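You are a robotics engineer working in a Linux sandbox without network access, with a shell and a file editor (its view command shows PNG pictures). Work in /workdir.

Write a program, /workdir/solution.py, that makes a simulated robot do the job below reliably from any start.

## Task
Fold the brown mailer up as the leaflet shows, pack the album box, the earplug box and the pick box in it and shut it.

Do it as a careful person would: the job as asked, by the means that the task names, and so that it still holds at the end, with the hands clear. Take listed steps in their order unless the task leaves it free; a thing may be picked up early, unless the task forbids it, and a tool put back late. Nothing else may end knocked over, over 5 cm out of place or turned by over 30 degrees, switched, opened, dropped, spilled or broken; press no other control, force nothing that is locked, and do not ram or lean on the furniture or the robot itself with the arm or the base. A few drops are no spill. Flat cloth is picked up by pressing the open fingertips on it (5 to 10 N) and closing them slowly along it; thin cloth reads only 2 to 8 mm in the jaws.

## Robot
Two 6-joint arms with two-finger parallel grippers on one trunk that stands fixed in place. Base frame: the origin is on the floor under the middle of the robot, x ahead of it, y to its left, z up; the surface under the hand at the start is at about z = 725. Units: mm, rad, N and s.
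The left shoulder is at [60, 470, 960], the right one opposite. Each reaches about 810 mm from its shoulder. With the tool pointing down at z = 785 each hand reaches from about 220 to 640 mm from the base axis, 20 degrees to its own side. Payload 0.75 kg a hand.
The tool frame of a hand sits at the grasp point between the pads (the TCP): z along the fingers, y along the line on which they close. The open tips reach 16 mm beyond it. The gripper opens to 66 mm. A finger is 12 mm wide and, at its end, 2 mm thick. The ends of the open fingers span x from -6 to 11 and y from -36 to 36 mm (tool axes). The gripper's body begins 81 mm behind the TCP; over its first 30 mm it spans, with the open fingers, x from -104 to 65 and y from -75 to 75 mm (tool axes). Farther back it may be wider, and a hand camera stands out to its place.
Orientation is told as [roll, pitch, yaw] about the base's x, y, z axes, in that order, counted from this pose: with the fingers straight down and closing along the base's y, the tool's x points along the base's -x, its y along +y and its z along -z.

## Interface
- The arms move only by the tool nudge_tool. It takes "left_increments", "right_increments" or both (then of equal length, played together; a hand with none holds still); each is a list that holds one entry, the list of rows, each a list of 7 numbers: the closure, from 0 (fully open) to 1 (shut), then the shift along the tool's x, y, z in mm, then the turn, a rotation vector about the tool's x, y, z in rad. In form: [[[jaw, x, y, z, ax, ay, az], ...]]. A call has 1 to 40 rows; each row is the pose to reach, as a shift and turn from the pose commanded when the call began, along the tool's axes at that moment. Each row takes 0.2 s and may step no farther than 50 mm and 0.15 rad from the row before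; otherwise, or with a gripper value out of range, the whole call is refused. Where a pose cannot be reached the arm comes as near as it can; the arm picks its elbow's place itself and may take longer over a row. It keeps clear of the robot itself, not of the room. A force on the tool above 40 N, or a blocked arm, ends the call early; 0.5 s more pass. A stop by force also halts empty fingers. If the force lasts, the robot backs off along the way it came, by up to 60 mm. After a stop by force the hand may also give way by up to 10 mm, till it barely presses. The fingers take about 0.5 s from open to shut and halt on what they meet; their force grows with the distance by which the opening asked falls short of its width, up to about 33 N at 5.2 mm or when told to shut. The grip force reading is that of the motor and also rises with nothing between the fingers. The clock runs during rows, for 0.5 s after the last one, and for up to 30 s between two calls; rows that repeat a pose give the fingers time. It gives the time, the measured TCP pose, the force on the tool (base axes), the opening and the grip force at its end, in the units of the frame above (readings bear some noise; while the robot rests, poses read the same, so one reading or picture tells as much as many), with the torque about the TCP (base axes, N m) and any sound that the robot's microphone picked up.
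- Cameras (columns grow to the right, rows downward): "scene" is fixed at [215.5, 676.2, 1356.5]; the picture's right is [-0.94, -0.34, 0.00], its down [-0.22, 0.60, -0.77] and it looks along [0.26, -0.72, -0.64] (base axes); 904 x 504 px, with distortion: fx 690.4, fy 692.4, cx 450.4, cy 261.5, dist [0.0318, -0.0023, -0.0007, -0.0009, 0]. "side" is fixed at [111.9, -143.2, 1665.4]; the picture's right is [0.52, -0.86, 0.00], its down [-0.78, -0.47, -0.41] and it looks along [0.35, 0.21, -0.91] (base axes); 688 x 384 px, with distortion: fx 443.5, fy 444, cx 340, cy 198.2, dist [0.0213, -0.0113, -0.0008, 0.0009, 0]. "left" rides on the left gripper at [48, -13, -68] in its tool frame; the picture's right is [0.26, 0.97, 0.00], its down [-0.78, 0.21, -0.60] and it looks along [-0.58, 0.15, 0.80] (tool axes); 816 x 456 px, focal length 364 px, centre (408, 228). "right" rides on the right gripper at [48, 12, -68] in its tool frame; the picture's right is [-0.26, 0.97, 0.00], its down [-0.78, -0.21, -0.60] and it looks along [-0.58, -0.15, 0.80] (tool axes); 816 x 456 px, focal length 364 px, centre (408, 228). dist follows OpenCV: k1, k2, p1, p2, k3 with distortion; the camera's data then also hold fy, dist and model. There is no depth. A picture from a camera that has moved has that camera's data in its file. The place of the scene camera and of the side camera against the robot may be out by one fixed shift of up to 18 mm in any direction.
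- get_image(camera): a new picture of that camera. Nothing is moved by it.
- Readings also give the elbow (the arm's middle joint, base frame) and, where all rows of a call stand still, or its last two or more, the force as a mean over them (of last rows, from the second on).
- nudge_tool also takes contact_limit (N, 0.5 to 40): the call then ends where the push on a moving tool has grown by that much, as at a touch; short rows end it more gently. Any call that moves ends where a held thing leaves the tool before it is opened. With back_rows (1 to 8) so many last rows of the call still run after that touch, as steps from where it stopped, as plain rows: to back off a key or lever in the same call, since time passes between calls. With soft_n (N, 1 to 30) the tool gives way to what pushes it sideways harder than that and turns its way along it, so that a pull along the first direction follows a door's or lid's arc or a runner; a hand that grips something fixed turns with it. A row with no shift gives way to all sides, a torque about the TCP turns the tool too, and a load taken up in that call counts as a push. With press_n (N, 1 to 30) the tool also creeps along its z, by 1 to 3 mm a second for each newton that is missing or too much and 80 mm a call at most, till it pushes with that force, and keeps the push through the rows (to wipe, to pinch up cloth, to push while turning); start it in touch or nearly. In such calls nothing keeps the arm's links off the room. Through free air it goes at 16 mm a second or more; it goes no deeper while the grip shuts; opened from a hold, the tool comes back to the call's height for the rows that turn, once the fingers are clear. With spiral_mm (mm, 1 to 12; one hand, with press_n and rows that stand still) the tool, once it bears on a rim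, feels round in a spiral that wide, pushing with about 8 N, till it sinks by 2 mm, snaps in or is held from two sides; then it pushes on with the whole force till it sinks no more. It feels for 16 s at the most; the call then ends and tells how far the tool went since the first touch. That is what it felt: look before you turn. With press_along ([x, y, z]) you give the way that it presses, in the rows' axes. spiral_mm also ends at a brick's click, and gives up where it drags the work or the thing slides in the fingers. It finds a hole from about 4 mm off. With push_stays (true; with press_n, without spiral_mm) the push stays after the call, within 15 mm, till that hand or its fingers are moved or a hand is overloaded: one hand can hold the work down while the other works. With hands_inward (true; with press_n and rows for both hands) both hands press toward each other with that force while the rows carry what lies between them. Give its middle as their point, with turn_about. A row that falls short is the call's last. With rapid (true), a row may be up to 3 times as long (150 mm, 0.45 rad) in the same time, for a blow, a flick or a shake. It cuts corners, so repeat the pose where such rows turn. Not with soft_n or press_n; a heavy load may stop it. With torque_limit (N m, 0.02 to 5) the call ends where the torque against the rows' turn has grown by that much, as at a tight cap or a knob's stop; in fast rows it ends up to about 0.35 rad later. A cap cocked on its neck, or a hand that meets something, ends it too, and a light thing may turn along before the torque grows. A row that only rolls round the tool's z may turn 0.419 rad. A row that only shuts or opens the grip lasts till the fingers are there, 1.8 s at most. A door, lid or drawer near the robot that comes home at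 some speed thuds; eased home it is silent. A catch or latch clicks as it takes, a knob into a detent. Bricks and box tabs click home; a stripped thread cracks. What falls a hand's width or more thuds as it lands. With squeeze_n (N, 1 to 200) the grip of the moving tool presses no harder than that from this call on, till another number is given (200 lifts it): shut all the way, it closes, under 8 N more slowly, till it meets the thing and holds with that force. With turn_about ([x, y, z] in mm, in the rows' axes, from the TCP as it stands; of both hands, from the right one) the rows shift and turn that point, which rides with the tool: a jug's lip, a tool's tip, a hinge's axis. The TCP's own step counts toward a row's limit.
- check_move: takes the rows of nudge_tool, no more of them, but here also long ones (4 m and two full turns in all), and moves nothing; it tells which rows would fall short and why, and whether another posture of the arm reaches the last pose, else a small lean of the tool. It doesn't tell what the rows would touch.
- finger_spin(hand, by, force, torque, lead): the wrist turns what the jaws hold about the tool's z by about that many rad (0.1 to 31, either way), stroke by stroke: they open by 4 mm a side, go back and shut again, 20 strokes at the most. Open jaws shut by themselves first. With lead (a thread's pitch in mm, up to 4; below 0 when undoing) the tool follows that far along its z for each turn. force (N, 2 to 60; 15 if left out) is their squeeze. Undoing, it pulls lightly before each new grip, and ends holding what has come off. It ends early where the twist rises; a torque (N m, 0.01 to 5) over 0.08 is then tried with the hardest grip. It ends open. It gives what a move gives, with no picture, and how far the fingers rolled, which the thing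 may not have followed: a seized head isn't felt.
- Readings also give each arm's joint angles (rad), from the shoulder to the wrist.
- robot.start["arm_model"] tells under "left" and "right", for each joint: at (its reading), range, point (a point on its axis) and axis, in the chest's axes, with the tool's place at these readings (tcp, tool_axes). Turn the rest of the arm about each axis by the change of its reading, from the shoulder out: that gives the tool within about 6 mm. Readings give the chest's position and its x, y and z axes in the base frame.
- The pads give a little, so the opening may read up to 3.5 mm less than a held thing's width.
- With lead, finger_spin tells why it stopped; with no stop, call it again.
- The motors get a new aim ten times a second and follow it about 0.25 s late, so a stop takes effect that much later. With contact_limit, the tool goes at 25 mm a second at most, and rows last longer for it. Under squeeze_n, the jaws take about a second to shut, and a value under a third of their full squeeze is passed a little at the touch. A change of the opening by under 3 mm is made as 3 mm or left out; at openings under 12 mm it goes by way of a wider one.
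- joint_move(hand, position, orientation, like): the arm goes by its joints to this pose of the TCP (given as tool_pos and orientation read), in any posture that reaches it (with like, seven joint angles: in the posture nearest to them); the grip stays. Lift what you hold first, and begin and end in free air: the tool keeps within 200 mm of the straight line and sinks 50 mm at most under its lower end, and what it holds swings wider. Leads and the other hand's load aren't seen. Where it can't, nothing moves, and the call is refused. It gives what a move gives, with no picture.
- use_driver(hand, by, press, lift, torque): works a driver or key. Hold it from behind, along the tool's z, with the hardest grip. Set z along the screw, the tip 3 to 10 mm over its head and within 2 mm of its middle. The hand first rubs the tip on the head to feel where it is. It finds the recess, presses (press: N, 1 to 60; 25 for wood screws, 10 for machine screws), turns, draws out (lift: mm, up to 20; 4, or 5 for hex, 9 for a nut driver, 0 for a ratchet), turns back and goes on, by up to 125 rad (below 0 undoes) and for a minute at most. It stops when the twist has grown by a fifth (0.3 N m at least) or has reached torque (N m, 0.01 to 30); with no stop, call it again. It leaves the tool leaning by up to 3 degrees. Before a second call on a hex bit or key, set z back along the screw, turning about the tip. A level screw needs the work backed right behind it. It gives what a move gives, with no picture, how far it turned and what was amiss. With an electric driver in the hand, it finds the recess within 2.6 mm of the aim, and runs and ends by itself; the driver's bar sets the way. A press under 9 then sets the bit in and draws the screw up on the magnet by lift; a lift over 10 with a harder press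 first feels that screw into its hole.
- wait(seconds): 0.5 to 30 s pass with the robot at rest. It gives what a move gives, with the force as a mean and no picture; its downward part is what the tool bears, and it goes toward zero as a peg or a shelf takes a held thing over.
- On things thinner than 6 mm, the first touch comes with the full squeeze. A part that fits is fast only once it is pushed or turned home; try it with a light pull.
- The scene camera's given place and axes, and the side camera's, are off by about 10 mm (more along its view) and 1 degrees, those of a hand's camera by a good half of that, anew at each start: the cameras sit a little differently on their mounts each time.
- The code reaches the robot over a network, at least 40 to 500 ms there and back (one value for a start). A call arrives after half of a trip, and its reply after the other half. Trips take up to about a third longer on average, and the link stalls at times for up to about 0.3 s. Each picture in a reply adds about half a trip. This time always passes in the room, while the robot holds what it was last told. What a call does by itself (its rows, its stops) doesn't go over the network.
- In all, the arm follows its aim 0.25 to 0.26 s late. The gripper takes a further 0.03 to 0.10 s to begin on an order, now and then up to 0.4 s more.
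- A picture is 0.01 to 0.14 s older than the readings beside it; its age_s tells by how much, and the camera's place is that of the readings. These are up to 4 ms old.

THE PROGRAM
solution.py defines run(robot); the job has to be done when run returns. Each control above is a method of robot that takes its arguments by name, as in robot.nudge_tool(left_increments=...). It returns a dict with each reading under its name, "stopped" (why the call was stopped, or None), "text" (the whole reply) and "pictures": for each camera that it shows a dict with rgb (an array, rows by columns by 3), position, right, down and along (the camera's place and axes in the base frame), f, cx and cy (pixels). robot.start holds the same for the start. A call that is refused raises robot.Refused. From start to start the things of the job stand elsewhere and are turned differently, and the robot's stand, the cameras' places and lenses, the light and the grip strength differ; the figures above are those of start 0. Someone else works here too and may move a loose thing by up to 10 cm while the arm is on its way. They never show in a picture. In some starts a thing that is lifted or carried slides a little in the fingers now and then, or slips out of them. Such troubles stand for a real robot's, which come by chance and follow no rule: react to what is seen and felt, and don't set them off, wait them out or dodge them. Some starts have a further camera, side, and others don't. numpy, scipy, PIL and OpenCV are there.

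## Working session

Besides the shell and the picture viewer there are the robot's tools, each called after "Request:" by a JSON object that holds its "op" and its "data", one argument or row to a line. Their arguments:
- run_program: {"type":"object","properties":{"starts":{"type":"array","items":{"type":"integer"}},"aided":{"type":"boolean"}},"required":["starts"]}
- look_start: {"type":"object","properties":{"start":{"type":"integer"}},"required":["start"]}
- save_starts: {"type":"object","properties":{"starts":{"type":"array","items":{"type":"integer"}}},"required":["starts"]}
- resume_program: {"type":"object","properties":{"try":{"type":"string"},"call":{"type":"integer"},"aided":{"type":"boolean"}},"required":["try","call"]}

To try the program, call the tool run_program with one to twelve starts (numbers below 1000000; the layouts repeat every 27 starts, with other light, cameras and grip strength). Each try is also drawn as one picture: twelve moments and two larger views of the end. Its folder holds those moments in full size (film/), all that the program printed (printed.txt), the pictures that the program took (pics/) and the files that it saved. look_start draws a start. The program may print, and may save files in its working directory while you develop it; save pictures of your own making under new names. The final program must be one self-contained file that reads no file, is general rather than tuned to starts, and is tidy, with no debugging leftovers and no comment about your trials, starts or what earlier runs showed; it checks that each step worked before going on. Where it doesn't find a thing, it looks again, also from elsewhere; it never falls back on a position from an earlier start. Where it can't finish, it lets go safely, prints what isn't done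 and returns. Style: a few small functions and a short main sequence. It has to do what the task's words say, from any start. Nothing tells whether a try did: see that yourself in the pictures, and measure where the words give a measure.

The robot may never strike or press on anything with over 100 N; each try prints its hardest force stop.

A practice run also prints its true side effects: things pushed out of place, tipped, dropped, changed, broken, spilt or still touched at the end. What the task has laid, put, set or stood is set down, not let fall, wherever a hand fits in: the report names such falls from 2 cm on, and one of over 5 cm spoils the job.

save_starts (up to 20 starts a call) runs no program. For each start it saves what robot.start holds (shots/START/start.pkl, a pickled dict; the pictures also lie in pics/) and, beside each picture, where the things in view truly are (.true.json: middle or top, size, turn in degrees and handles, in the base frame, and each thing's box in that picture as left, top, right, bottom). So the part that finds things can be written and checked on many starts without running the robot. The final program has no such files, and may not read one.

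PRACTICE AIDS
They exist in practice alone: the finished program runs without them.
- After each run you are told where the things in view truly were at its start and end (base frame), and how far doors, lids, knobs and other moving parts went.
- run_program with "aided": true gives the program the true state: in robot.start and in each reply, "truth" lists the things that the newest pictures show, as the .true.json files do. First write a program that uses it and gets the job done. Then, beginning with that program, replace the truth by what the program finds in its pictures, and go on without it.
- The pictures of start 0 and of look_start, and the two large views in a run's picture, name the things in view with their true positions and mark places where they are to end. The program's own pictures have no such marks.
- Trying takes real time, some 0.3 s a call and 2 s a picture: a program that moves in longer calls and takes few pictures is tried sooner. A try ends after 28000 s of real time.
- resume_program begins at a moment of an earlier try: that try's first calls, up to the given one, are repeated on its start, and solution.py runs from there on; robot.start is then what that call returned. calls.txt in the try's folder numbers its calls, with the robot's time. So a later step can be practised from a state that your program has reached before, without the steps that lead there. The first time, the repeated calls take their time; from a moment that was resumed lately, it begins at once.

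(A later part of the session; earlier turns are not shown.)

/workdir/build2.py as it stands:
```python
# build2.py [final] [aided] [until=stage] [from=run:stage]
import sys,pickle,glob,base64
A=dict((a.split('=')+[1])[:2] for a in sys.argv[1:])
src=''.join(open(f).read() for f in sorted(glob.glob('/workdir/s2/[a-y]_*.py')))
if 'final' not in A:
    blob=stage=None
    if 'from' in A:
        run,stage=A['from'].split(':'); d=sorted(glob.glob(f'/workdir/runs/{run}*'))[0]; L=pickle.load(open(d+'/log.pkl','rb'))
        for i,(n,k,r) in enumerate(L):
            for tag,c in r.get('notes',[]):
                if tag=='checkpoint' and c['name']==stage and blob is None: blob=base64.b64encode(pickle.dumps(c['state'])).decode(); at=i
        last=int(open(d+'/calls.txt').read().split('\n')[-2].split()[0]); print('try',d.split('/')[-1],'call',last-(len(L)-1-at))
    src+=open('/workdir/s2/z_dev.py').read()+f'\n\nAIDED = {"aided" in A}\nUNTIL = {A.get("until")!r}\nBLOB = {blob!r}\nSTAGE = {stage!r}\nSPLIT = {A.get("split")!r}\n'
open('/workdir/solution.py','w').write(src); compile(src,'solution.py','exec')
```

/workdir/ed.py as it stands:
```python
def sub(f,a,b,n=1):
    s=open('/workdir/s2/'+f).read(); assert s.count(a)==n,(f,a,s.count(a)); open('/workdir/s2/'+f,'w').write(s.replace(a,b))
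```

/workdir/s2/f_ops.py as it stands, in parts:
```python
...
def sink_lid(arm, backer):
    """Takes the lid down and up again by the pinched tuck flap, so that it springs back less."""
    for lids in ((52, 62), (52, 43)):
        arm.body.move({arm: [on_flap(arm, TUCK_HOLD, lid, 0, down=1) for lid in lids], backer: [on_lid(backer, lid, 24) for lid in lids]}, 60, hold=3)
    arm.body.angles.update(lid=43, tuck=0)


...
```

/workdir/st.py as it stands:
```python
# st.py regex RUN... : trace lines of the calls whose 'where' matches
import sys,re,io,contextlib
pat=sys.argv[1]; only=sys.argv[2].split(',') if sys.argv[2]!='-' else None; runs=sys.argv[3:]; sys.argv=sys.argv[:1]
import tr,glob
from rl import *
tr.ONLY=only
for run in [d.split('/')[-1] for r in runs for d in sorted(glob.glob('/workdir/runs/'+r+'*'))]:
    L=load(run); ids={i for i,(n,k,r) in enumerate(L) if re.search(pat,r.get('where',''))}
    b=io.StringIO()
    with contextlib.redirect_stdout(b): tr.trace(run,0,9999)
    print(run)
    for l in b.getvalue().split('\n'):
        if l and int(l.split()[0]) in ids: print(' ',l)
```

Request:
{"op": "resume_program", "data": {
  "try": "050_start20",
  "call": 539,
  "aided": true
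}}

```text
start 20: the program ran to its end; ended at 1335 s after 58 calls; force stops 0; side effects: none; picture: runs/055_start20/film.png
truly, at the start (base frame, mm): brown mailer middle [350.0, 4.0, 726.0], turned -113.0 degrees; album box middle [485.0, 286.0, 733.0], turned 143.0 degrees; brown mailer inside top [354.0, 2.0, 728.0], turned -113.0 degrees; earplug box middle [388.0, -256.0, 733.0], turned 32.0 degrees; pick box middle [617.0, 286.0, 733.0], turned 99.0 degrees; brown mailer right front ear middle [234.0, -56.0, 726.0], turned to -0.0 degrees (shut 90.0, open 0.0); brown mailer right outer wall middle [303.0, -105.0, 726.0], turned to -0.0 degrees (shut 90.0, open 0.0); brown mailer right wall top middle [288.0, -141.0, 726.0], turned to -0.0 degrees (shut 90.0, open 0.0); brown mailer front wall middle [273.0, 37.0, 726.0], turned to 0.0 degrees (shut 90.0, open 0.0); brown mailer right inner wall middle [273.0, -176.0, 726.0], turned to -0.0 degrees (shut 90.0, open 0.0); brown mailer right back ear middle [386.0, -122.0, 726.0], turned to 0.0 degrees (shut 90.0, open 0.0); brown mailer left inner wall middle [428.0, 184.0, 726.0], turned to -0.0 degrees (shut 90.0, open 0.0); brown mailer left wall top middle [413.0, 149.0, 726.0], turned to -0.0 degrees (shut 90.0, open 0.0); brown mailer left front ear middle [314.0, 130.0, 726.0], turned to -0.0 degrees (shut 90.0, open 0.0); brown mailer left outer wall middle [397.0, 113.0, 726.0], turned to -0.0 degrees (shut 90.0, open 0.0); brown mailer back wall middle [428.0, -30.0, 726.0], turned to -0.0 degrees (shut 90.0, open 0.0)
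truly, at the end (base frame, mm): brown mailer left wall top middle [359.0, 80.0, 798.0], turned to 84.8 degrees (shut 90.0, open 0.0); brown mailer right wall top middle [365.0, -80.0, 798.0], turned to 85.1 degrees (shut 90.0, open 0.0); brown mailer right outer wall middle [365.0, -83.0, 762.0], turned to 89.6 degrees (shut 90.0, open 0.0); brown mailer left lid wing middle [362.0, 73.0, 770.0], turned to 89.2 degrees (shut 90.0, open 0.0); brown mailer left outer wall middle [359.0, 84.0, 762.0], turned to 89.6 degrees (shut 90.0, open 0.0); brown mailer right lid wing middle [368.0, -72.0, 770.0], turned to 89.1 degrees (shut 90.0, open 0.0); brown mailer left inner wall middle [359.0, 77.0, 764.0], turned to 94.5 degrees (shut 90.0, open 0.0); brown mailer right inner wall middle [365.0, -76.0, 763.0], turned to 94.3 degrees (shut 90.0, open 0.0); brown mailer lid middle [363.0, 0.0, 796.0], turned to 91.5 degrees (shut 90.0, open 0.0); brown mailer tuck flap middle [316.0, -1.0, 763.0], turned to 88.1 degrees (shut 90.0, open 0.0); brown mailer front wall middle [313.0, -2.0, 762.0], turned to 90.4 degrees (shut 90.0, open 0.0); brown mailer back wall middle [411.0, 2.0, 762.0], turned to 89.9 degrees (shut 90.0, open 0.0); mailer leaflet middle [740.0, -7.0, 858.0], turned -92.0 degrees
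truly, parts that move: brown mailer right front ear turns from 90 (shut) to 0 (open) degrees: -0 at the start, -0 to 89.4 on the way, 89.4 at the end; brown mailer right outer wall turns from 90 (shut) to 0 (open) degrees: -0 at the start, -0 to 89.6 on the way, 89.6 at the end; brown mailer right wall top turns from 90 (shut) to 0 (open) degrees: -0 at the start, -0 to 85.1 on the way, 85.1 at the end; brown mailer front wall turns from 90 (shut) to 0 (open) degrees: 0 at the start, 0 to 91.1 on the way, 90.4 at the end; brown mailer right inner wall turns from 90 (shut) to 0 (open) degrees: -0 at the start, -0 to 94.3 on the way, 94.3 at the end; brown mailer right back ear turns from 90 (shut) to 0 (open) degrees: 0 at the start, 0 to 89.4 on the way, 89.4 at the end; brown mailer left inner wall turns from 90 (shut) to 0 (open) degrees: -0 at the start, -0 to 94.7 on the way, 94.5 at the end; brown mailer left wall top turns from 90 (shut) to 0 (open) degrees: -0 at the start, -0 to 85.7 on the way, 84.8 at the end
cpu 8
```

```bash
cd /workdir; python3 st.py 'tuck_in$|leave_lid$|sink' 'lid,wing,tuck' 055 | cut -c1-170
```

```text
055_start20
  40 leave_lid r(57,-136,175.3)F(6,4,-1) |M370,-1,0 Lwing=86 Rwing=86 lid=24 tuck=52
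  47 tuck_in l(-32,0,196.1)F(-2,6,1) r(36,1,114.6)F(6,5,-1) |M368,-1,0 Lwing=86 Rwing=86 lid=24 tuck=52
  48 tuck_in l(-47,-1,119.8)F(-2,2,5) r(26,-1,109.2)F(8,7,-3) |M368,0,-1 Lwing=88 Rwing=88 lid=38 tuck=91
  49 tuck_in l(-30,-3,106.1)F(-6,7,3) r(24,-1,108.0)F(8,4,2) |M368,0,-1 Lwing=88 Rwing=88 lid=41 tuck=123
  50 tuck_in l(-36,-2,83.5)F(-2,0,2) r(17,-2,99.0)F(10,4,1) |M367,0,-1 Lwing=89 Rwing=89 lid=56 tuck=126
  51 tuck_in l(-49,-6,62.1)F(-7,9,10) |M359,1,1 Lwing=89 Rwing=89 lid=59 tuck=110
  52 tuck_in r(9,-0,74.0)F(1,-0,12) |M362,1,2 Lwing=89 Rwing=89 lid=92 tuck=88
  53 tuck_in l(-43,70,165.6)F(2,-4,-2) r(7,-130,163.4)F(2,3,-1) |M362,0,2 Lwing=89 Rwing=89 lid=92 tuck=88
```

```bash
cd /workdir && python3 - <<'E'
from ed import sub
sub('f_ops.py','((52, 62), (52, 43))','((49, 55), (49, 43))')
E
python3 dry2.py 2>&1 | cut -c1-250; python3 build2.py; rm -rf s2_056; cp -r s2 s2_056
```

```text
lift_back 91; raise_lid 51; lift_front 81; stand_walls 68; fold_ears 122; roll_right 74; bend_lid 39; roll_left 74; pack 127; fold_left_wing 51; shut 154; press_seams 26; 
time 964 calls 283
!! hands lift_front/raise_wall#65:18 lift_front/raise_wall#67:19 roll_right/roll_side#137:20 roll_left/roll_side#172:20
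!! left platform stand_walls/overfold#82:15 shut/tuck_in#271:12
!! right leaflet pack/hover#182:1 pack/pick_up#183:-15 pack/pick_up#184:0 pack/pick_up#185:9
!! left leaflet pack/pick_up#196:8
!! left travel-mailer pack/set_down#199:3
lift_back 91; 
time 97 calls 31
```

Request:
{"op": "run_program", "data": {
  "starts": [276,280,282,285,290,292,293,271,274,277,279,281],
  "aided": true
}}

```text
start 276: the program ran to its end; ended at 1254 s after 573 calls; force stops 0; side effects: none; picture: runs/056_start276/film.png
truly, at the start (base frame, mm): brown mailer middle [258.0, 11.0, 726.0], turned -104.0 degrees; album box middle [429.0, 307.0, 733.0], turned 13.0 degrees; brown mailer inside top [262.0, 10.0, 728.0], turned -104.0 degrees; earplug box middle [367.0, -262.0, 733.0], turned -153.0 degrees; pick box middle [529.0, 148.0, 733.0], turned 62.0 degrees; brown mailer left inner wall middle [306.0, 201.0, 726.0], turned to -0.0 degrees (shut 90.0, open 0.0); brown mailer left wall top middle [297.0, 164.0, 726.0], turned to -0.0 degrees (shut 90.0, open 0.0); brown mailer left outer wall middle [287.0, 127.0, 726.0], turned to -0.0 degrees (shut 90.0, open 0.0); brown mailer right back ear middle [313.0, -108.0, 726.0], turned to 0.0 degrees (shut 90.0, open 0.0); brown mailer right outer wall middle [228.0, -104.0, 726.0], turned to -0.0 degrees (shut 90.0, open 0.0); brown mailer left back ear middle [363.0, 89.0, 726.0], turned to 0.0 degrees (shut 90.0, open 0.0); brown mailer right wall top middle [219.0, -142.0, 726.0], turned to -0.0 degrees (shut 90.0, open 0.0); brown mailer back wall middle [340.0, -10.0, 726.0], turned to -0.0 degrees (shut 90.0, open 0.0); brown mailer right inner wall middle [209.0, -178.0, 726.0], turned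 to -0.0 degrees (shut 90.0, open 0.0); brown mailer left front ear middle [203.0, 130.0, 726.0], turned to -0.0 degrees (shut 90.0, open 0.0); brown mailer right front ear middle [152.0, -66.0, 726.0], turned to -0.0 degrees (shut 90.0, open 0.0)
truly, at the end (base frame, mm): brown mailer left wall top middle [374.0, 81.0, 798.0], turned to 89.7 degrees (shut 90.0, open 0.0); brown mailer right wall top middle [377.0, -79.0, 798.0], turned to 89.5 degrees (shut 90.0, open 0.0); brown mailer left outer wall middle [374.0, 85.0, 762.0], turned to 89.6 degrees (shut 90.0, open 0.0); brown mailer left lid wing middle [378.0, 74.0, 770.0], turned to 88.3 degrees (shut 90.0, open 0.0); brown mailer right outer wall middle [377.0, -82.0, 762.0], turned to 89.6 degrees (shut 90.0, open 0.0); brown mailer right lid wing middle [380.0, -72.0, 770.0], turned to 88.2 degrees (shut 90.0, open 0.0); brown mailer left inner wall middle [374.0, 78.0, 763.0], turned to 90.6 degrees (shut 90.0, open 0.0); brown mailer right inner wall middle [377.0, -76.0, 763.0], turned to 90.9 degrees (shut 90.0, open 0.0); brown mailer lid middle [377.0, 1.0, 796.0], turned to 91.4 degrees (shut 90.0, open 0.0); brown mailer tuck flap middle [330.0, 0.0, 763.0], turned to 88.2 degrees (shut 90.0, open 0.0); brown mailer front wall middle [327.0, 0.0, 762.0], turned to 90.4 degrees (shut 90.0, open 0.0); brown mailer back wall middle [424.0, 2.0, 762.0], turned to 90.0 degrees (shut 90.0, open 0.0); mailer leaflet middle [700.0, 34.0, 858.0], turned -91.0 degrees
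truly, parts that move: brown mailer left inner wall turns from 90 (shut) to 0 (open) degrees: -0 at the start, -0 to 109.7 on the way, 90.6 at the end; brown mailer left wall top turns from 90 (shut) to 0 (open) degrees: -0 at the start, -0 to 98.1 on the way, 89.7 at the end; brown mailer left outer wall turns from 90 (shut) to 0 (open) degrees: -0 at the start, -0.1 to 90.3 on the way, 89.6 at the end; brown mailer right back ear turns from 90 (shut) to 0 (open) degrees: 0 at the start, -62.9 to 139.9 on the way, 89.4 at the end; brown mailer right outer wall turns from 90 (shut) to 0 (open) degrees: -0 at the start, -0.1 to 90.3 on the way, 89.6 at the end; brown mailer left back ear turns from 90 (shut) to 0 (open) degrees: 0 at the start, -63 to 148.8 on the way, 89.4 at the end; brown mailer right wall top turns from 90 (shut) to 0 (open) degrees: -0 at the start, -0 to 94.3 on the way, 89.5 at the end; brown mailer back wall turns from 90 (shut) to 0 (open) degrees: -0 at the start, -0 to 158.9 on the way, 90 at the end
The mailer is folded, packed and shut.
cpu 73

start 280: the program ran to its end; ended at 1474 s after 581 calls; force stops 0; side effects: none; picture: runs/056_start280/film.png
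truly, at the start (base frame, mm): brown mailer middle [272.0, -11.0, 726.0], turned -89.0 degrees; album box middle [497.0, 228.0, 733.0], turned 68.0 degrees; brown mailer inside top [276.0, -11.0, 728.0], turned -89.0 degrees; earplug box middle [408.0, -244.0, 733.0], turned -63.0 degrees; pick box middle [388.0, 263.0, 733.0], turned 67.0 degrees; brown mailer right back ear middle [357.0, -111.0, 726.0], turned to 0.0 degrees (shut 90.0, open 0.0); brown mailer right outer wall middle [274.0, -130.0, 726.0], turned to -0.0 degrees (shut 90.0, open 0.0); brown mailer right wall top middle [275.0, -169.0, 726.0], turned to -0.0 degrees (shut 90.0, open 0.0); brown mailer right inner wall middle [275.0, -207.0, 726.0], turned to -0.0 degrees (shut 90.0, open 0.0); brown mailer right lid wing middle [440.0, -106.0, 726.0], turned to 0.0 degrees (shut 90.0, open 0.0); brown mailer back wall middle [357.0, -10.0, 726.0], turned to -0.0 degrees (shut 90.0, open 0.0); brown mailer right front ear middle [191.0, -114.0, 726.0], turned to -0.0 degrees (shut 90.0, open 0.0); brown mailer lid middle [440.0, -8.0, 726.0], turned to -0.0 degrees (shut 90.0, open 0.0); brown mailer front wall middle [188.0, -12.0, 726.0], turned to 0.0 degrees (shut 90.0, open 0.0); brown mailer left back ear middle [354.0, 92.0, 726.0], turned to 0.0 degrees (shut 90.0, open 0.0); brown mailer tuck flap middle [519.0, -7.0, 726.0], turned to -0.0 degrees (shut 90.0, open 0.0)
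truly, at the end (base frame, mm): brown mailer right wall top middle [367.0, -77.0, 797.0], turned to 90.6 degrees (shut 90.0, open 0.0); brown mailer left wall top middle [365.0, 84.0, 798.0], turned to 89.7 degrees (shut 90.0, open 0.0); brown mailer right outer wall middle [368.0, -80.0, 762.0], turned to 89.6 degrees (shut 90.0, open 0.0); brown mailer right lid wing middle [370.0, -69.0, 770.0], turned to 88.2 degrees (shut 90.0, open 0.0); brown mailer left outer wall middle [365.0, 87.0, 762.0], turned to 89.6 degrees (shut 90.0, open 0.0); brown mailer left lid wing middle [368.0, 76.0, 770.0], turned to 88.3 degrees (shut 90.0, open 0.0); brown mailer right inner wall middle [367.0, -74.0, 763.0], turned to 89.8 degrees (shut 90.0, open 0.0); brown mailer left inner wall middle [365.0, 80.0, 763.0], turned to 90.6 degrees (shut 90.0, open 0.0); brown mailer lid middle [367.0, 3.0, 796.0], turned to 91.4 degrees (shut 90.0, open 0.0); brown mailer tuck flap middle [320.0, 3.0, 762.0], turned to 88.2 degrees (shut 90.0, open 0.0); brown mailer front wall middle [317.0, 3.0, 762.0], turned to 89.9 degrees (shut 90.0, open 0.0); brown mailer back wall middle [415.0, 4.0, 762.0], turned to 90.4 degrees (shut 90.0, open 0.0); mailer leaflet middle [700.0, -6.0, 858.0], turned -90.0 degrees
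truly, parts that move: brown mailer right back ear turns from 90 (shut) to 0 (open) degrees: 0 at the start, -56.4 to 140 on the way, 89.4 at the end; brown mailer right outer wall turns from 90 (shut) to 0 (open) degrees: -0 at the start, -0.1 to 90.3 on the way, 89.6 at the end; brown mailer right wall top turns from 90 (shut) to 0 (open) degrees: -0 at the start, -0 to 94.3 on the way, 90.6 at the end; brown mailer right inner wall turns from 90 (shut) to 0 (open) degrees: -0 at the start, -0.1 to 110.4 on the way, 89.8 at the end; brown mailer right lid wing turns from 90 (shut) to 0 (open) degrees: 0 at the start, 0 to 99.5 on the way, 88.2 at the end; brown mailer back wall turns from 90 (shut) to 0 (open) degrees: -0 at the start, -0 to 157 on the way, 90.4 at the end; brown mailer right front ear turns from 90 (shut) to 0 (open) degrees: -0 at the start, -26.6 to 152.6 on the way, 89.4 at the end; brown mailer lid turns from 90 (shut) to 0 (open) degrees: -0 at the start, -52.5 to 91.5 on the way, 91.4 at the end
The mailer is folded, packed and shut.
cpu 73

start 282: the program ran to its end; ended at 1378 s after 609 calls; force stops 0; side effects: none; picture: runs/056_start282/film.png
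truly, at the start (base frame, mm): brown mailer middle [279.0, -117.0, 726.0], turned -83.0 degrees; album box middle [374.0, 161.0, 733.0], turned -38.0 degrees; brown mailer inside top [283.0, -117.0, 728.0], turned -83.0 degrees; earplug box middle [487.0, -287.0, 733.0], turned -139.0 degrees; pick box middle [494.0, 123.0, 733.0], turned -74.0 degrees; brown mailer left back ear middle [348.0, -6.0, 726.0], turned to 0.0 degrees (shut 90.0, open 0.0); brown mailer left wall top middle [259.0, 39.0, 726.0], turned to -0.0 degrees (shut 90.0, open 0.0); brown mailer left inner wall middle [254.0, 77.0, 726.0], turned to -0.0 degrees (shut 90.0, open 0.0); brown mailer left outer wall middle [264.0, 1.0, 726.0], turned to -0.0 degrees (shut 90.0, open 0.0); brown mailer left lid wing middle [431.0, 1.0, 726.0], turned to 0.0 degrees (shut 90.0, open 0.0); brown mailer right lid wing middle [456.0, -194.0, 726.0], turned to 0.0 degrees (shut 90.0, open 0.0); brown mailer right back ear middle [374.0, -208.0, 726.0], turned to 0.0 degrees (shut 90.0, open 0.0); brown mailer back wall middle [363.0, -107.0, 726.0], turned to -0.0 degrees (shut 90.0, open 0.0); brown mailer right inner wall middle [303.0, -312.0, 726.0], turned to -0.0 degrees (shut 90.0, open 0.0); brown mailer right wall top middle [299.0, -274.0, 726.0], turned to -0.0 degrees (shut 90.0, open 0.0); brown mailer lid middle [445.0, -96.0, 726.0], turned to -0.0 degrees (shut 90.0, open 0.0)
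truly, at the end (base frame, mm): brown mailer left wall top middle [366.0, 78.0, 797.0], turned to 91.8 degrees (shut 90.0, open 0.0); brown mailer right wall top middle [376.0, -82.0, 797.0], turned to 90.4 degrees (shut 90.0, open 0.0); brown mailer left lid wing middle [370.0, 71.0, 770.0], turned to 88.2 degrees (shut 90.0, open 0.0); brown mailer left outer wall middle [366.0, 81.0, 762.0], turned to 89.6 degrees (shut 90.0, open 0.0); brown mailer right outer wall middle [376.0, -85.0, 762.0], turned to 89.6 degrees (shut 90.0, open 0.0); brown mailer right lid wing middle [379.0, -74.0, 770.0], turned to 88.2 degrees (shut 90.0, open 0.0); brown mailer left inner wall middle [367.0, 75.0, 763.0], turned to 88.6 degrees (shut 90.0, open 0.0); brown mailer right inner wall middle [376.0, -79.0, 763.0], turned to 90.0 degrees (shut 90.0, open 0.0); brown mailer lid middle [372.0, -2.0, 796.0], turned to 91.4 degrees (shut 90.0, open 0.0); brown mailer tuck flap middle [325.0, -5.0, 763.0], turned to 88.2 degrees (shut 90.0, open 0.0); brown mailer front wall middle [322.0, -5.0, 762.0], turned to 90.2 degrees (shut 90.0, open 0.0); brown mailer back wall middle [420.0, 1.0, 762.0], turned to 90.1 degrees (shut 90.0, open 0.0); mailer leaflet middle [694.0, -100.0, 858.0], turned -90.0 degrees
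truly, parts that move: brown mailer left back ear turns from 90 (shut) to 0 (open) degrees: 0 at the start, -65.7 to 154.9 on the way, 89.4 at the end; brown mailer left wall top turns from 90 (shut) to 0 (open) degrees: -0 at the start, -0 to 98 on the way, 91.8 at the end; brown mailer left inner wall turns from 90 (shut) to 0 (open) degrees: -0 at the start, -0 to 110.1 on the way, 88.6 at the end; brown mailer left outer wall turns from 90 (shut) to 0 (open) degrees: -0 at the start, -1.5 to 90.3 on the way, 89.6 at the end; brown mailer left lid wing turns from 90 (shut) to 0 (open) degrees: 0 at the start, -2.7 to 120.4 on the way, 88.2 at the end; brown mailer right lid wing turns from 90 (shut) to 0 (open) degrees: 0 at the start, 0 to 99.8 on the way, 88.2 at the end; brown mailer right back ear turns from 90 (shut) to 0 (open) degrees: 0 at the start, -65.7 to 143.3 on the way, 89.4 at the end; brown mailer back wall turns from 90 (shut) to 0 (open) degrees: -0 at the start, -0 to 159.8 on the way, 90.1 at the end
Trying again: the album box is not where it was seen
Trying again: the pick box is not in the left hand
The mailer is folded, packed and shut.
cpu 77

start 285: the program ran to its end; ended at 1259 s after 549 calls; force stops 0; side effects: none; picture: runs/056_start285/film.png
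truly, at the start (base frame, mm): brown mailer middle [346.0, 27.0, 726.0], turned -59.0 degrees; album box middle [385.0, 282.0, 733.0], turned -138.0 degrees; brown mailer inside top [349.0, 29.0, 728.0], turned -59.0 degrees; earplug box middle [555.0, -245.0, 733.0], turned 52.0 degrees; pick box middle [558.0, 310.0, 733.0], turned 97.0 degrees; brown mailer right front ear middle [328.0, -103.0, 726.0], turned to -0.0 degrees (shut 90.0, open 0.0); brown mailer right outer wall middle [408.0, -75.0, 726.0], turned to -0.0 degrees (shut 90.0, open 0.0); brown mailer right wall top middle [428.0, -108.0, 726.0], turned to -0.0 degrees (shut 90.0, open 0.0); brown mailer front wall middle [274.0, -17.0, 726.0], turned to 0.0 degrees (shut 90.0, open 0.0); brown mailer right inner wall middle [448.0, -140.0, 726.0], turned to -0.0 degrees (shut 90.0, open 0.0); brown mailer left lid wing middle [437.0, 197.0, 726.0], turned to 0.0 degrees (shut 90.0, open 0.0); brown mailer right back ear middle [470.0, -16.0, 726.0], turned to 0.0 degrees (shut 90.0, open 0.0); brown mailer left back ear middle [364.0, 157.0, 726.0], turned to 0.0 degrees (shut 90.0, open 0.0); brown mailer back wall middle [418.0, 71.0, 726.0], turned to -0.0 degrees (shut 90.0, open 0.0); brown mailer left inner wall middle [244.0, 194.0, 726.0], turned to -0.0 degrees (shut 90.0, open 0.0); brown mailer left wall top middle [264.0, 162.0, 726.0], turned to -0.0 degrees (shut 90.0, open 0.0)
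truly, at the end (base frame, mm): brown mailer left wall top middle [371.0, 78.0, 798.0], turned to 90.0 degrees (shut 90.0, open 0.0); brown mailer right wall top middle [375.0, -83.0, 797.0], turned to 90.4 degrees (shut 90.0, open 0.0); brown mailer left outer wall middle [371.0, 81.0, 762.0], turned to 89.6 degrees (shut 90.0, open 0.0); brown mailer left lid wing middle [375.0, 70.0, 770.0], turned to 88.3 degrees (shut 90.0, open 0.0); brown mailer right outer wall middle [375.0, -86.0, 762.0], turned to 89.6 degrees (shut 90.0, open 0.0); brown mailer right lid wing middle [378.0, -75.0, 770.0], turned to 88.2 degrees (shut 90.0, open 0.0); brown mailer left inner wall middle [371.0, 74.0, 763.0], turned to 90.3 degrees (shut 90.0, open 0.0); brown mailer right inner wall middle [375.0, -79.0, 763.0], turned to 89.9 degrees (shut 90.0, open 0.0); brown mailer lid middle [374.0, -2.0, 796.0], turned to 91.4 degrees (shut 90.0, open 0.0); brown mailer tuck flap middle [327.0, -3.0, 763.0], turned to 88.2 degrees (shut 90.0, open 0.0); brown mailer front wall middle [324.0, -3.0, 762.0], turned to 90.3 degrees (shut 90.0, open 0.0); brown mailer back wall middle [422.0, -1.0, 762.0], turned to 90.0 degrees (shut 90.0, open 0.0); mailer leaflet middle [742.0, 36.0, 858.0], turned -92.0 degrees
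truly, parts that move: brown mailer right front ear turns from 90 (shut) to 0 (open) degrees: -0 at the start, -25.8 to 153.6 on the way, 89.4 at the end; brown mailer right outer wall turns from 90 (shut) to 0 (open) degrees: -0 at the start, -0.1 to 90.3 on the way, 89.6 at the end; brown mailer right wall top turns from 90 (shut) to 0 (open) degrees: -0 at the start, -0 to 96.4 on the way, 90.4 at the end; brown mailer front wall turns from 90 (shut) to 0 (open) degrees: 0 at the start, 0 to 147.9 on the way, 90.3 at the end; brown mailer right inner wall turns from 90 (shut) to 0 (open) degrees: -0 at the start, -0.1 to 110.1 on the way, 89.9 at the end; brown mailer left lid wing turns from 90 (shut) to 0 (open) degrees: 0 at the start, -2.9 to 119.9 on the way, 88.3 at the end; brown mailer right back ear turns from 90 (shut) to 0 (open) degrees: 0 at the start, -70.2 to 141.1 on the way, 89.4 at the end; brown mailer left back ear turns from 90 (shut) to 0 (open) degrees: 0 at the start, -70.2 to 148.6 on the way, 89.4 at the end
The mailer is folded, packed and shut.
cpu 70

start 290: the program ran to its end; ended at 1340 s after 586 calls; force stops 0; side effects: none; picture: runs/056_start290/film.png
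truly, at the start (base frame, mm): brown mailer middle [350.0, 4.0, 726.0], turned -113.0 degrees; album box middle [485.0, 286.0, 733.0], turned 143.0 degrees; brown mailer inside top [354.0, 2.0, 728.0], turned -113.0 degrees; earplug box middle [388.0, -256.0, 733.0], turned 32.0 degrees; pick box middle [617.0, 286.0, 733.0], turned 99.0 degrees; brown mailer left inner wall middle [428.0, 184.0, 726.0], turned to -0.0 degrees (shut 90.0, open 0.0); brown mailer left wall top middle [413.0, 149.0, 726.0], turned to -0.0 degrees (shut 90.0, open 0.0); brown mailer left front ear middle [314.0, 130.0, 726.0], turned to -0.0 degrees (shut 90.0, open 0.0); brown mailer left outer wall middle [397.0, 113.0, 726.0], turned to -0.0 degrees (shut 90.0, open 0.0); brown mailer right outer wall middle [303.0, -105.0, 726.0], turned to -0.0 degrees (shut 90.0, open 0.0); brown mailer right wall top middle [288.0, -141.0, 726.0], turned to -0.0 degrees (shut 90.0, open 0.0); brown mailer right back ear middle [386.0, -122.0, 726.0], turned to 0.0 degrees (shut 90.0, open 0.0); brown mailer right inner wall middle [273.0, -176.0, 726.0], turned to -0.0 degrees (shut 90.0, open 0.0); brown mailer right front ear middle [234.0, -56.0, 726.0], turned to -0.0 degrees (shut 90.0, open 0.0); brown mailer back wall middle [428.0, -30.0, 726.0], turned to -0.0 degrees (shut 90.0, open 0.0); brown mailer right lid wing middle [464.0, -152.0, 726.0], turned to 0.0 degrees (shut 90.0, open 0.0)
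truly, at the end (base frame, mm): brown mailer right wall top middle [373.0, -81.0, 798.0], turned to 89.9 degrees (shut 90.0, open 0.0); brown mailer left wall top middle [364.0, 79.0, 798.0], turned to 89.7 degrees (shut 90.0, open 0.0); brown mailer right outer wall middle [373.0, -84.0, 762.0], turned to 89.6 degrees (shut 90.0, open 0.0); brown mailer right lid wing middle [376.0, -73.0, 770.0], turned to 88.2 degrees (shut 90.0, open 0.0); brown mailer left outer wall middle [364.0, 82.0, 762.0], turned to 89.6 degrees (shut 90.0, open 0.0); brown mailer left lid wing middle [368.0, 72.0, 770.0], turned to 88.2 degrees (shut 90.0, open 0.0); brown mailer right inner wall middle [373.0, -78.0, 763.0], turned to 90.4 degrees (shut 90.0, open 0.0); brown mailer left inner wall middle [365.0, 76.0, 763.0], turned to 90.7 degrees (shut 90.0, open 0.0); brown mailer lid middle [370.0, -1.0, 796.0], turned to 91.4 degrees (shut 90.0, open 0.0); brown mailer tuck flap middle [323.0, -3.0, 763.0], turned to 88.2 degrees (shut 90.0, open 0.0); brown mailer front wall middle [320.0, -3.0, 762.0], turned to 90.3 degrees (shut 90.0, open 0.0); brown mailer back wall middle [417.0, 2.0, 762.0], turned to 90.1 degrees (shut 90.0, open 0.0); mailer leaflet middle [740.0, -7.0, 858.0], turned -92.0 degrees
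truly, parts that move: brown mailer left inner wall turns from 90 (shut) to 0 (open) degrees: -0 at the start, -0 to 109.9 on the way, 90.7 at the end; brown mailer left wall top turns from 90 (shut) to 0 (open) degrees: -0 at the start, -0 to 98 on the way, 89.7 at the end; brown mailer left front ear turns from 90 (shut) to 0 (open) degrees: -0 at the start, -25.4 to 153.3 on the way, 89.4 at the end; brown mailer left outer wall turns from 90 (shut) to 0 (open) degrees: -0 at the start, -0.4 to 90.3 on the way, 89.6 at the end; brown mailer right outer wall turns from 90 (shut) to 0 (open) degrees: -0 at the start, -0.1 to 90.3 on the way, 89.6 at the end; brown mailer right wall top turns from 90 (shut) to 0 (open) degrees: -0 at the start, -0 to 98 on the way, 89.9 at the end; brown mailer right back ear turns from 90 (shut) to 0 (open) degrees: 0 at the start, -69.1 to 144.4 on the way, 89.4 at the end; brown mailer right inner wall turns from 90 (shut) to 0 (open) degrees: -0 at the start, -0.1 to 109.9 on the way, 90.4 at the end
76 attempt/wrapped/clear_room/carry/transfer/set_down STOP stopped in row 4 (left hand): the held thing left the tool; the comman
Trying again: stopped in row 4 (left hand): the held thing left the tool; the commanded pose is now the measured one
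The mailer is folded, packed and shut.
cpu 75

start 292: the program ran to its end; ended at 1266 s after 569 calls; force stops 0; side effects: none; picture: runs/056_start292/film.png
truly, at the start (base frame, mm): brown mailer middle [244.0, 59.0, 726.0], turned -66.0 degrees; album box middle [347.0, 314.0, 733.0], turned 10.0 degrees; brown mailer inside top [248.0, 60.0, 728.0], turned -66.0 degrees; earplug box middle [512.0, -115.0, 733.0], turned 37.0 degrees; pick box middle [581.0, 259.0, 733.0], turned 0.0 degrees; brown mailer right back ear middle [361.0, -1.0, 726.0], turned to 0.0 degrees (shut 90.0, open 0.0); brown mailer right outer wall middle [292.0, -50.0, 726.0], turned to -0.0 degrees (shut 90.0, open 0.0); brown mailer right wall top middle [308.0, -86.0, 726.0], turned to -0.0 degrees (shut 90.0, open 0.0); brown mailer right lid wing middle [436.0, 36.0, 726.0], turned to 0.0 degrees (shut 90.0, open 0.0); brown mailer right inner wall middle [323.0, -120.0, 726.0], turned to -0.0 degrees (shut 90.0, open 0.0); brown mailer back wall middle [322.0, 93.0, 726.0], turned to -0.0 degrees (shut 90.0, open 0.0); brown mailer right front ear middle [209.0, -68.0, 726.0], turned to -0.0 degrees (shut 90.0, open 0.0); brown mailer lid middle [397.0, 126.0, 726.0], turned to -0.0 degrees (shut 90.0, open 0.0); brown mailer left lid wing middle [357.0, 215.0, 726.0], turned to 0.0 degrees (shut 90.0, open 0.0); brown mailer front wall middle [167.0, 25.0, 726.0], turned to 0.0 degrees (shut 90.0, open 0.0); brown mailer tuck flap middle [470.0, 158.0, 726.0], turned to -0.0 degrees (shut 90.0, open 0.0)
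truly, at the end (base frame, mm): brown mailer left wall top middle [378.0, 78.0, 798.0], turned to 90.3 degrees (shut 90.0, open 0.0); brown mailer right wall top middle [381.0, -82.0, 797.0], turned to 90.4 degrees (shut 90.0, open 0.0); brown mailer left outer wall middle [378.0, 82.0, 762.0], turned to 89.6 degrees (shut 90.0, open 0.0); brown mailer left lid wing middle [381.0, 71.0, 770.0], turned to 88.2 degrees (shut 90.0, open 0.0); brown mailer right outer wall middle [381.0, -85.0, 762.0], turned to 89.6 degrees (shut 90.0, open 0.0); brown mailer right lid wing middle [384.0, -75.0, 770.0], turned to 88.2 degrees (shut 90.0, open 0.0); brown mailer left inner wall middle [378.0, 75.0, 763.0], turned to 90.1 degrees (shut 90.0, open 0.0); brown mailer right inner wall middle [381.0, -79.0, 763.0], turned to 90.0 degrees (shut 90.0, open 0.0); brown mailer lid middle [381.0, -2.0, 796.0], turned to 91.4 degrees (shut 90.0, open 0.0); brown mailer tuck flap middle [333.0, -3.0, 763.0], turned to 88.2 degrees (shut 90.0, open 0.0); brown mailer front wall middle [330.0, -3.0, 762.0], turned to 90.2 degrees (shut 90.0, open 0.0); brown mailer back wall middle [428.0, -1.0, 762.0], turned to 90.2 degrees (shut 90.0, open 0.0); mailer leaflet middle [696.0, 4.0, 858.0], turned -92.0 degrees
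truly, parts that move: brown mailer right back ear turns from 90 (shut) to 0 (open) degrees: 0 at the start, -57.7 to 141.9 on the way, 89.4 at the end; brown mailer right outer wall turns from 90 (shut) to 0 (open) degrees: -0 at the start, -0.2 to 90.3 on the way, 89.6 at the end; brown mailer right wall top turns from 90 (shut) to 0 (open) degrees: -0 at the start, -0 to 97.8 on the way, 90.4 at the end; brown mailer right lid wing turns from 90 (shut) to 0 (open) degrees: 0 at the start, -0.3 to 99.4 on the way, 88.2 at the end; brown mailer right inner wall turns from 90 (shut) to 0 (open) degrees: -0 at the start, -0 to 109.6 on the way, 90 at the end; brown mailer back wall turns from 90 (shut) to 0 (open) degrees: -0 at the start, -0 to 157.3 on the way, 90.2 at the end; brown mailer right front ear turns from 90 (shut) to 0 (open) degrees: -0 at the start, -21.1 to 152.2 on the way, 89.4 at the end; brown mailer lid turns from 90 (shut) to 0 (open) degrees: -0 at the start, -48.9 to 91.5 on the way, 91.4 at the end
The mailer is folded, packed and shut.
cpu 71

start 293: the program ran to its end; ended at 1299 s after 548 calls; force stops 0; side effects: none; picture: runs/056_start293/film.png
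truly, at the start (base frame, mm): brown mailer middle [305.0, 31.0, 726.0], turned -74.0 degrees; album box middle [365.0, 315.0, 733.0], turned -32.0 degrees; brown mailer inside top [309.0, 32.0, 728.0], turned -74.0 degrees; earplug box middle [660.0, -288.0, 733.0], turned 11.0 degrees; pick box middle [475.0, 279.0, 733.0], turned 113.0 degrees; brown mailer right front ear middle [253.0, -89.0, 726.0], turned to -0.0 degrees (shut 90.0, open 0.0); brown mailer right outer wall middle [338.0, -83.0, 726.0], turned to -0.0 degrees (shut 90.0, open 0.0); brown mailer front wall middle [224.0, 8.0, 726.0], turned to 0.0 degrees (shut 90.0, open 0.0); brown mailer right wall top middle [348.0, -121.0, 726.0], turned to -0.0 degrees (shut 90.0, open 0.0); brown mailer right back ear middle [413.0, -44.0, 726.0], turned to 0.0 degrees (shut 90.0, open 0.0); brown mailer right inner wall middle [359.0, -157.0, 726.0], turned to -0.0 degrees (shut 90.0, open 0.0); brown mailer back wall middle [386.0, 54.0, 726.0], turned to -0.0 degrees (shut 90.0, open 0.0); brown mailer left front ear middle [197.0, 106.0, 726.0], turned to -0.0 degrees (shut 90.0, open 0.0); brown mailer left outer wall middle [272.0, 145.0, 726.0], turned to -0.0 degrees (shut 90.0, open 0.0); brown mailer right lid wing middle [492.0, -18.0, 726.0], turned to 0.0 degrees (shut 90.0, open 0.0); brown mailer left back ear middle [357.0, 151.0, 726.0], turned to 0.0 degrees (shut 90.0, open 0.0)
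truly, at the end (base frame, mm): brown mailer left wall top middle [370.0, 85.0, 798.0], turned to 89.6 degrees (shut 90.0, open 0.0); brown mailer right wall top middle [374.0, -75.0, 797.0], turned to 90.6 degrees (shut 90.0, open 0.0); brown mailer left outer wall middle [370.0, 89.0, 762.0], turned to 89.6 degrees (shut 90.0, open 0.0); brown mailer left lid wing middle [374.0, 78.0, 770.0], turned to 88.2 degrees (shut 90.0, open 0.0); brown mailer right outer wall middle [374.0, -78.0, 762.0], turned to 89.6 degrees (shut 90.0, open 0.0); brown mailer right lid wing middle [377.0, -67.0, 770.0], turned to 88.2 degrees (shut 90.0, open 0.0); brown mailer left inner wall middle [370.0, 82.0, 763.0], turned to 90.8 degrees (shut 90.0, open 0.0); brown mailer right inner wall middle [373.0, -72.0, 763.0], turned to 89.8 degrees (shut 90.0, open 0.0); brown mailer lid middle [373.0, 5.0, 796.0], turned to 91.4 degrees (shut 90.0, open 0.0); brown mailer tuck flap middle [326.0, 4.0, 763.0], turned to 88.2 degrees (shut 90.0, open 0.0); brown mailer front wall middle [323.0, 4.0, 762.0], turned to 90.4 degrees (shut 90.0, open 0.0); brown mailer back wall middle [421.0, 6.0, 762.0], turned to 90.0 degrees (shut 90.0, open 0.0); mailer leaflet middle [739.0, 70.0, 858.0], turned -89.0 degrees
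truly, parts that move: brown mailer right front ear turns from 90 (shut) to 0 (open) degrees: -0 at the start, -25.5 to 154.5 on the way, 89.4 at the end; brown mailer right outer wall turns from 90 (shut) to 0 (open) degrees: -0 at the start, -0.1 to 90.3 on the way, 89.6 at the end; brown mailer front wall turns from 90 (shut) to 0 (open) degrees: 0 at the start, 0 to 147.7 on the way, 90.4 at the end; brown mailer right wall top turns from 90 (shut) to 0 (open) degrees: -0 at the start, -0 to 98.1 on the way, 90.6 at the end; brown mailer right back ear turns from 90 (shut) to 0 (open) degrees: 0 at the start, -62.4 to 143.2 on the way, 89.4 at the end; brown mailer right inner wall turns from 90 (shut) to 0 (open) degrees: -0 at the start, -0 to 109.5 on the way, 89.8 at the end; brown mailer back wall turns from 90 (shut) to 0 (open) degrees: -0 at the start, -0 to 158.8 on the way, 90 at the end; brown mailer left front ear turns from 90 (shut) to 0 (open) degrees: -0 at the start, -26.7 to 152.5 on the way, 89.4 at the end
The mailer is folded, packed and shut.
cpu 116

start 271: the program ran to its end; ended at 1462 s after 614 calls; force stops 0; side effects: none; picture: runs/056_start271/film.png
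truly, at the start (base frame, mm): brown mailer middle [243.0, 2.0, 726.0], turned -115.0 degrees; album box middle [514.0, 132.0, 733.0], turned -80.0 degrees; brown mailer inside top [247.0, 0.0, 728.0], turned -115.0 degrees; earplug box middle [521.0, -287.0, 733.0], turned -21.0 degrees; pick box middle [403.0, 146.0, 733.0], turned -35.0 degrees; brown mailer right lid wing middle [354.0, -156.0, 726.0], turned to 0.0 degrees (shut 90.0, open 0.0); brown mailer lid middle [396.0, -68.0, 726.0], turned to -0.0 degrees (shut 90.0, open 0.0); brown mailer tuck flap middle [467.0, -101.0, 726.0], turned to -0.0 degrees (shut 90.0, open 0.0); brown mailer right back ear middle [276.0, -125.0, 726.0], turned to 0.0 degrees (shut 90.0, open 0.0); brown mailer back wall middle [320.0, -33.0, 726.0], turned to -0.0 degrees (shut 90.0, open 0.0); brown mailer left inner wall middle [325.0, 180.0, 726.0], turned to -0.0 degrees (shut 90.0, open 0.0); brown mailer left lid wing middle [435.0, 22.0, 726.0], turned to 0.0 degrees (shut 90.0, open 0.0); brown mailer left wall top middle [309.0, 146.0, 726.0], turned to -0.0 degrees (shut 90.0, open 0.0); brown mailer left outer wall middle [293.0, 110.0, 726.0], turned to -0.0 degrees (shut 90.0, open 0.0); brown mailer left back ear middle [361.0, 60.0, 726.0], turned to 0.0 degrees (shut 90.0, open 0.0); brown mailer right outer wall middle [194.0, -106.0, 726.0], turned to -0.0 degrees (shut 90.0, open 0.0)
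truly, at the end (base frame, mm): brown mailer right wall top middle [377.0, -77.0, 798.0], turned to 90.2 degrees (shut 90.0, open 0.0); brown mailer left wall top middle [376.0, 84.0, 797.0], turned to 90.4 degrees (shut 90.0, open 0.0); brown mailer right outer wall middle [377.0, -80.0, 762.0], turned to 89.6 degrees (shut 90.0, open 0.0); brown mailer right lid wing middle [380.0, -69.0, 770.0], turned to 88.2 degrees (shut 90.0, open 0.0); brown mailer left outer wall middle [376.0, 87.0, 762.0], turned to 89.6 degrees (shut 90.0, open 0.0); brown mailer left lid wing middle [379.0, 76.0, 770.0], turned to 88.2 degrees (shut 90.0, open 0.0); brown mailer right inner wall middle [377.0, -73.0, 763.0], turned to 90.1 degrees (shut 90.0, open 0.0); brown mailer left inner wall middle [376.0, 80.0, 763.0], turned to 90.0 degrees (shut 90.0, open 0.0); brown mailer lid middle [378.0, 4.0, 796.0], turned to 91.4 degrees (shut 90.0, open 0.0); brown mailer tuck flap middle [330.0, 3.0, 763.0], turned to 88.2 degrees (shut 90.0, open 0.0); brown mailer front wall middle [327.0, 3.0, 762.0], turned to 90.2 degrees (shut 90.0, open 0.0); brown mailer back wall middle [425.0, 4.0, 762.0], turned to 90.2 degrees (shut 90.0, open 0.0); mailer leaflet middle [694.0, -50.0, 858.0], turned -90.0 degrees
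truly, parts that move: brown mailer right lid wing turns from 90 (shut) to 0 (open) degrees: 0 at the start, -0.2 to 99.1 on the way, 88.2 at the end; brown mailer lid turns from 90 (shut) to 0 (open) degrees: -0 at the start, -47.8 to 91.5 on the way, 91.4 at the end; brown mailer tuck flap turns from 90 (shut) to 0 (open) degrees: -0 at the start, -0.5 to 121.9 on the way, 88.2 at the end; brown mailer right back ear turns from 90 (shut) to 0 (open) degrees: 0 at the start, -59.9 to 143 on the way, 89.4 at the end; brown mailer back wall turns from 90 (shut) to 0 (open) degrees: -0 at the start, -0 to 158 on the way, 90.2 at the end; brown mailer left inner wall turns from 90 (shut) to 0 (open) degrees: -0 at the start, -0 to 109.4 on the way, 90 at the end; brown mailer left lid wing turns from 90 (shut) to 0 (open) degrees: 0 at the start, -5.4 to 118.4 on the way, 88.2 at the end; brown mailer left wall top turns from 90 (shut) to 0 (open) degrees: -0 at the start, -0 to 97.9 on the way, 90.4 at the end
Trying again: the album box is not where it was seen
The mailer is folded, packed and shut.
cpu 77

start 274: the program ran to its end; ended at 1375 s after 596 calls; force stops 0; side effects: none; picture: runs/056_start274/film.png
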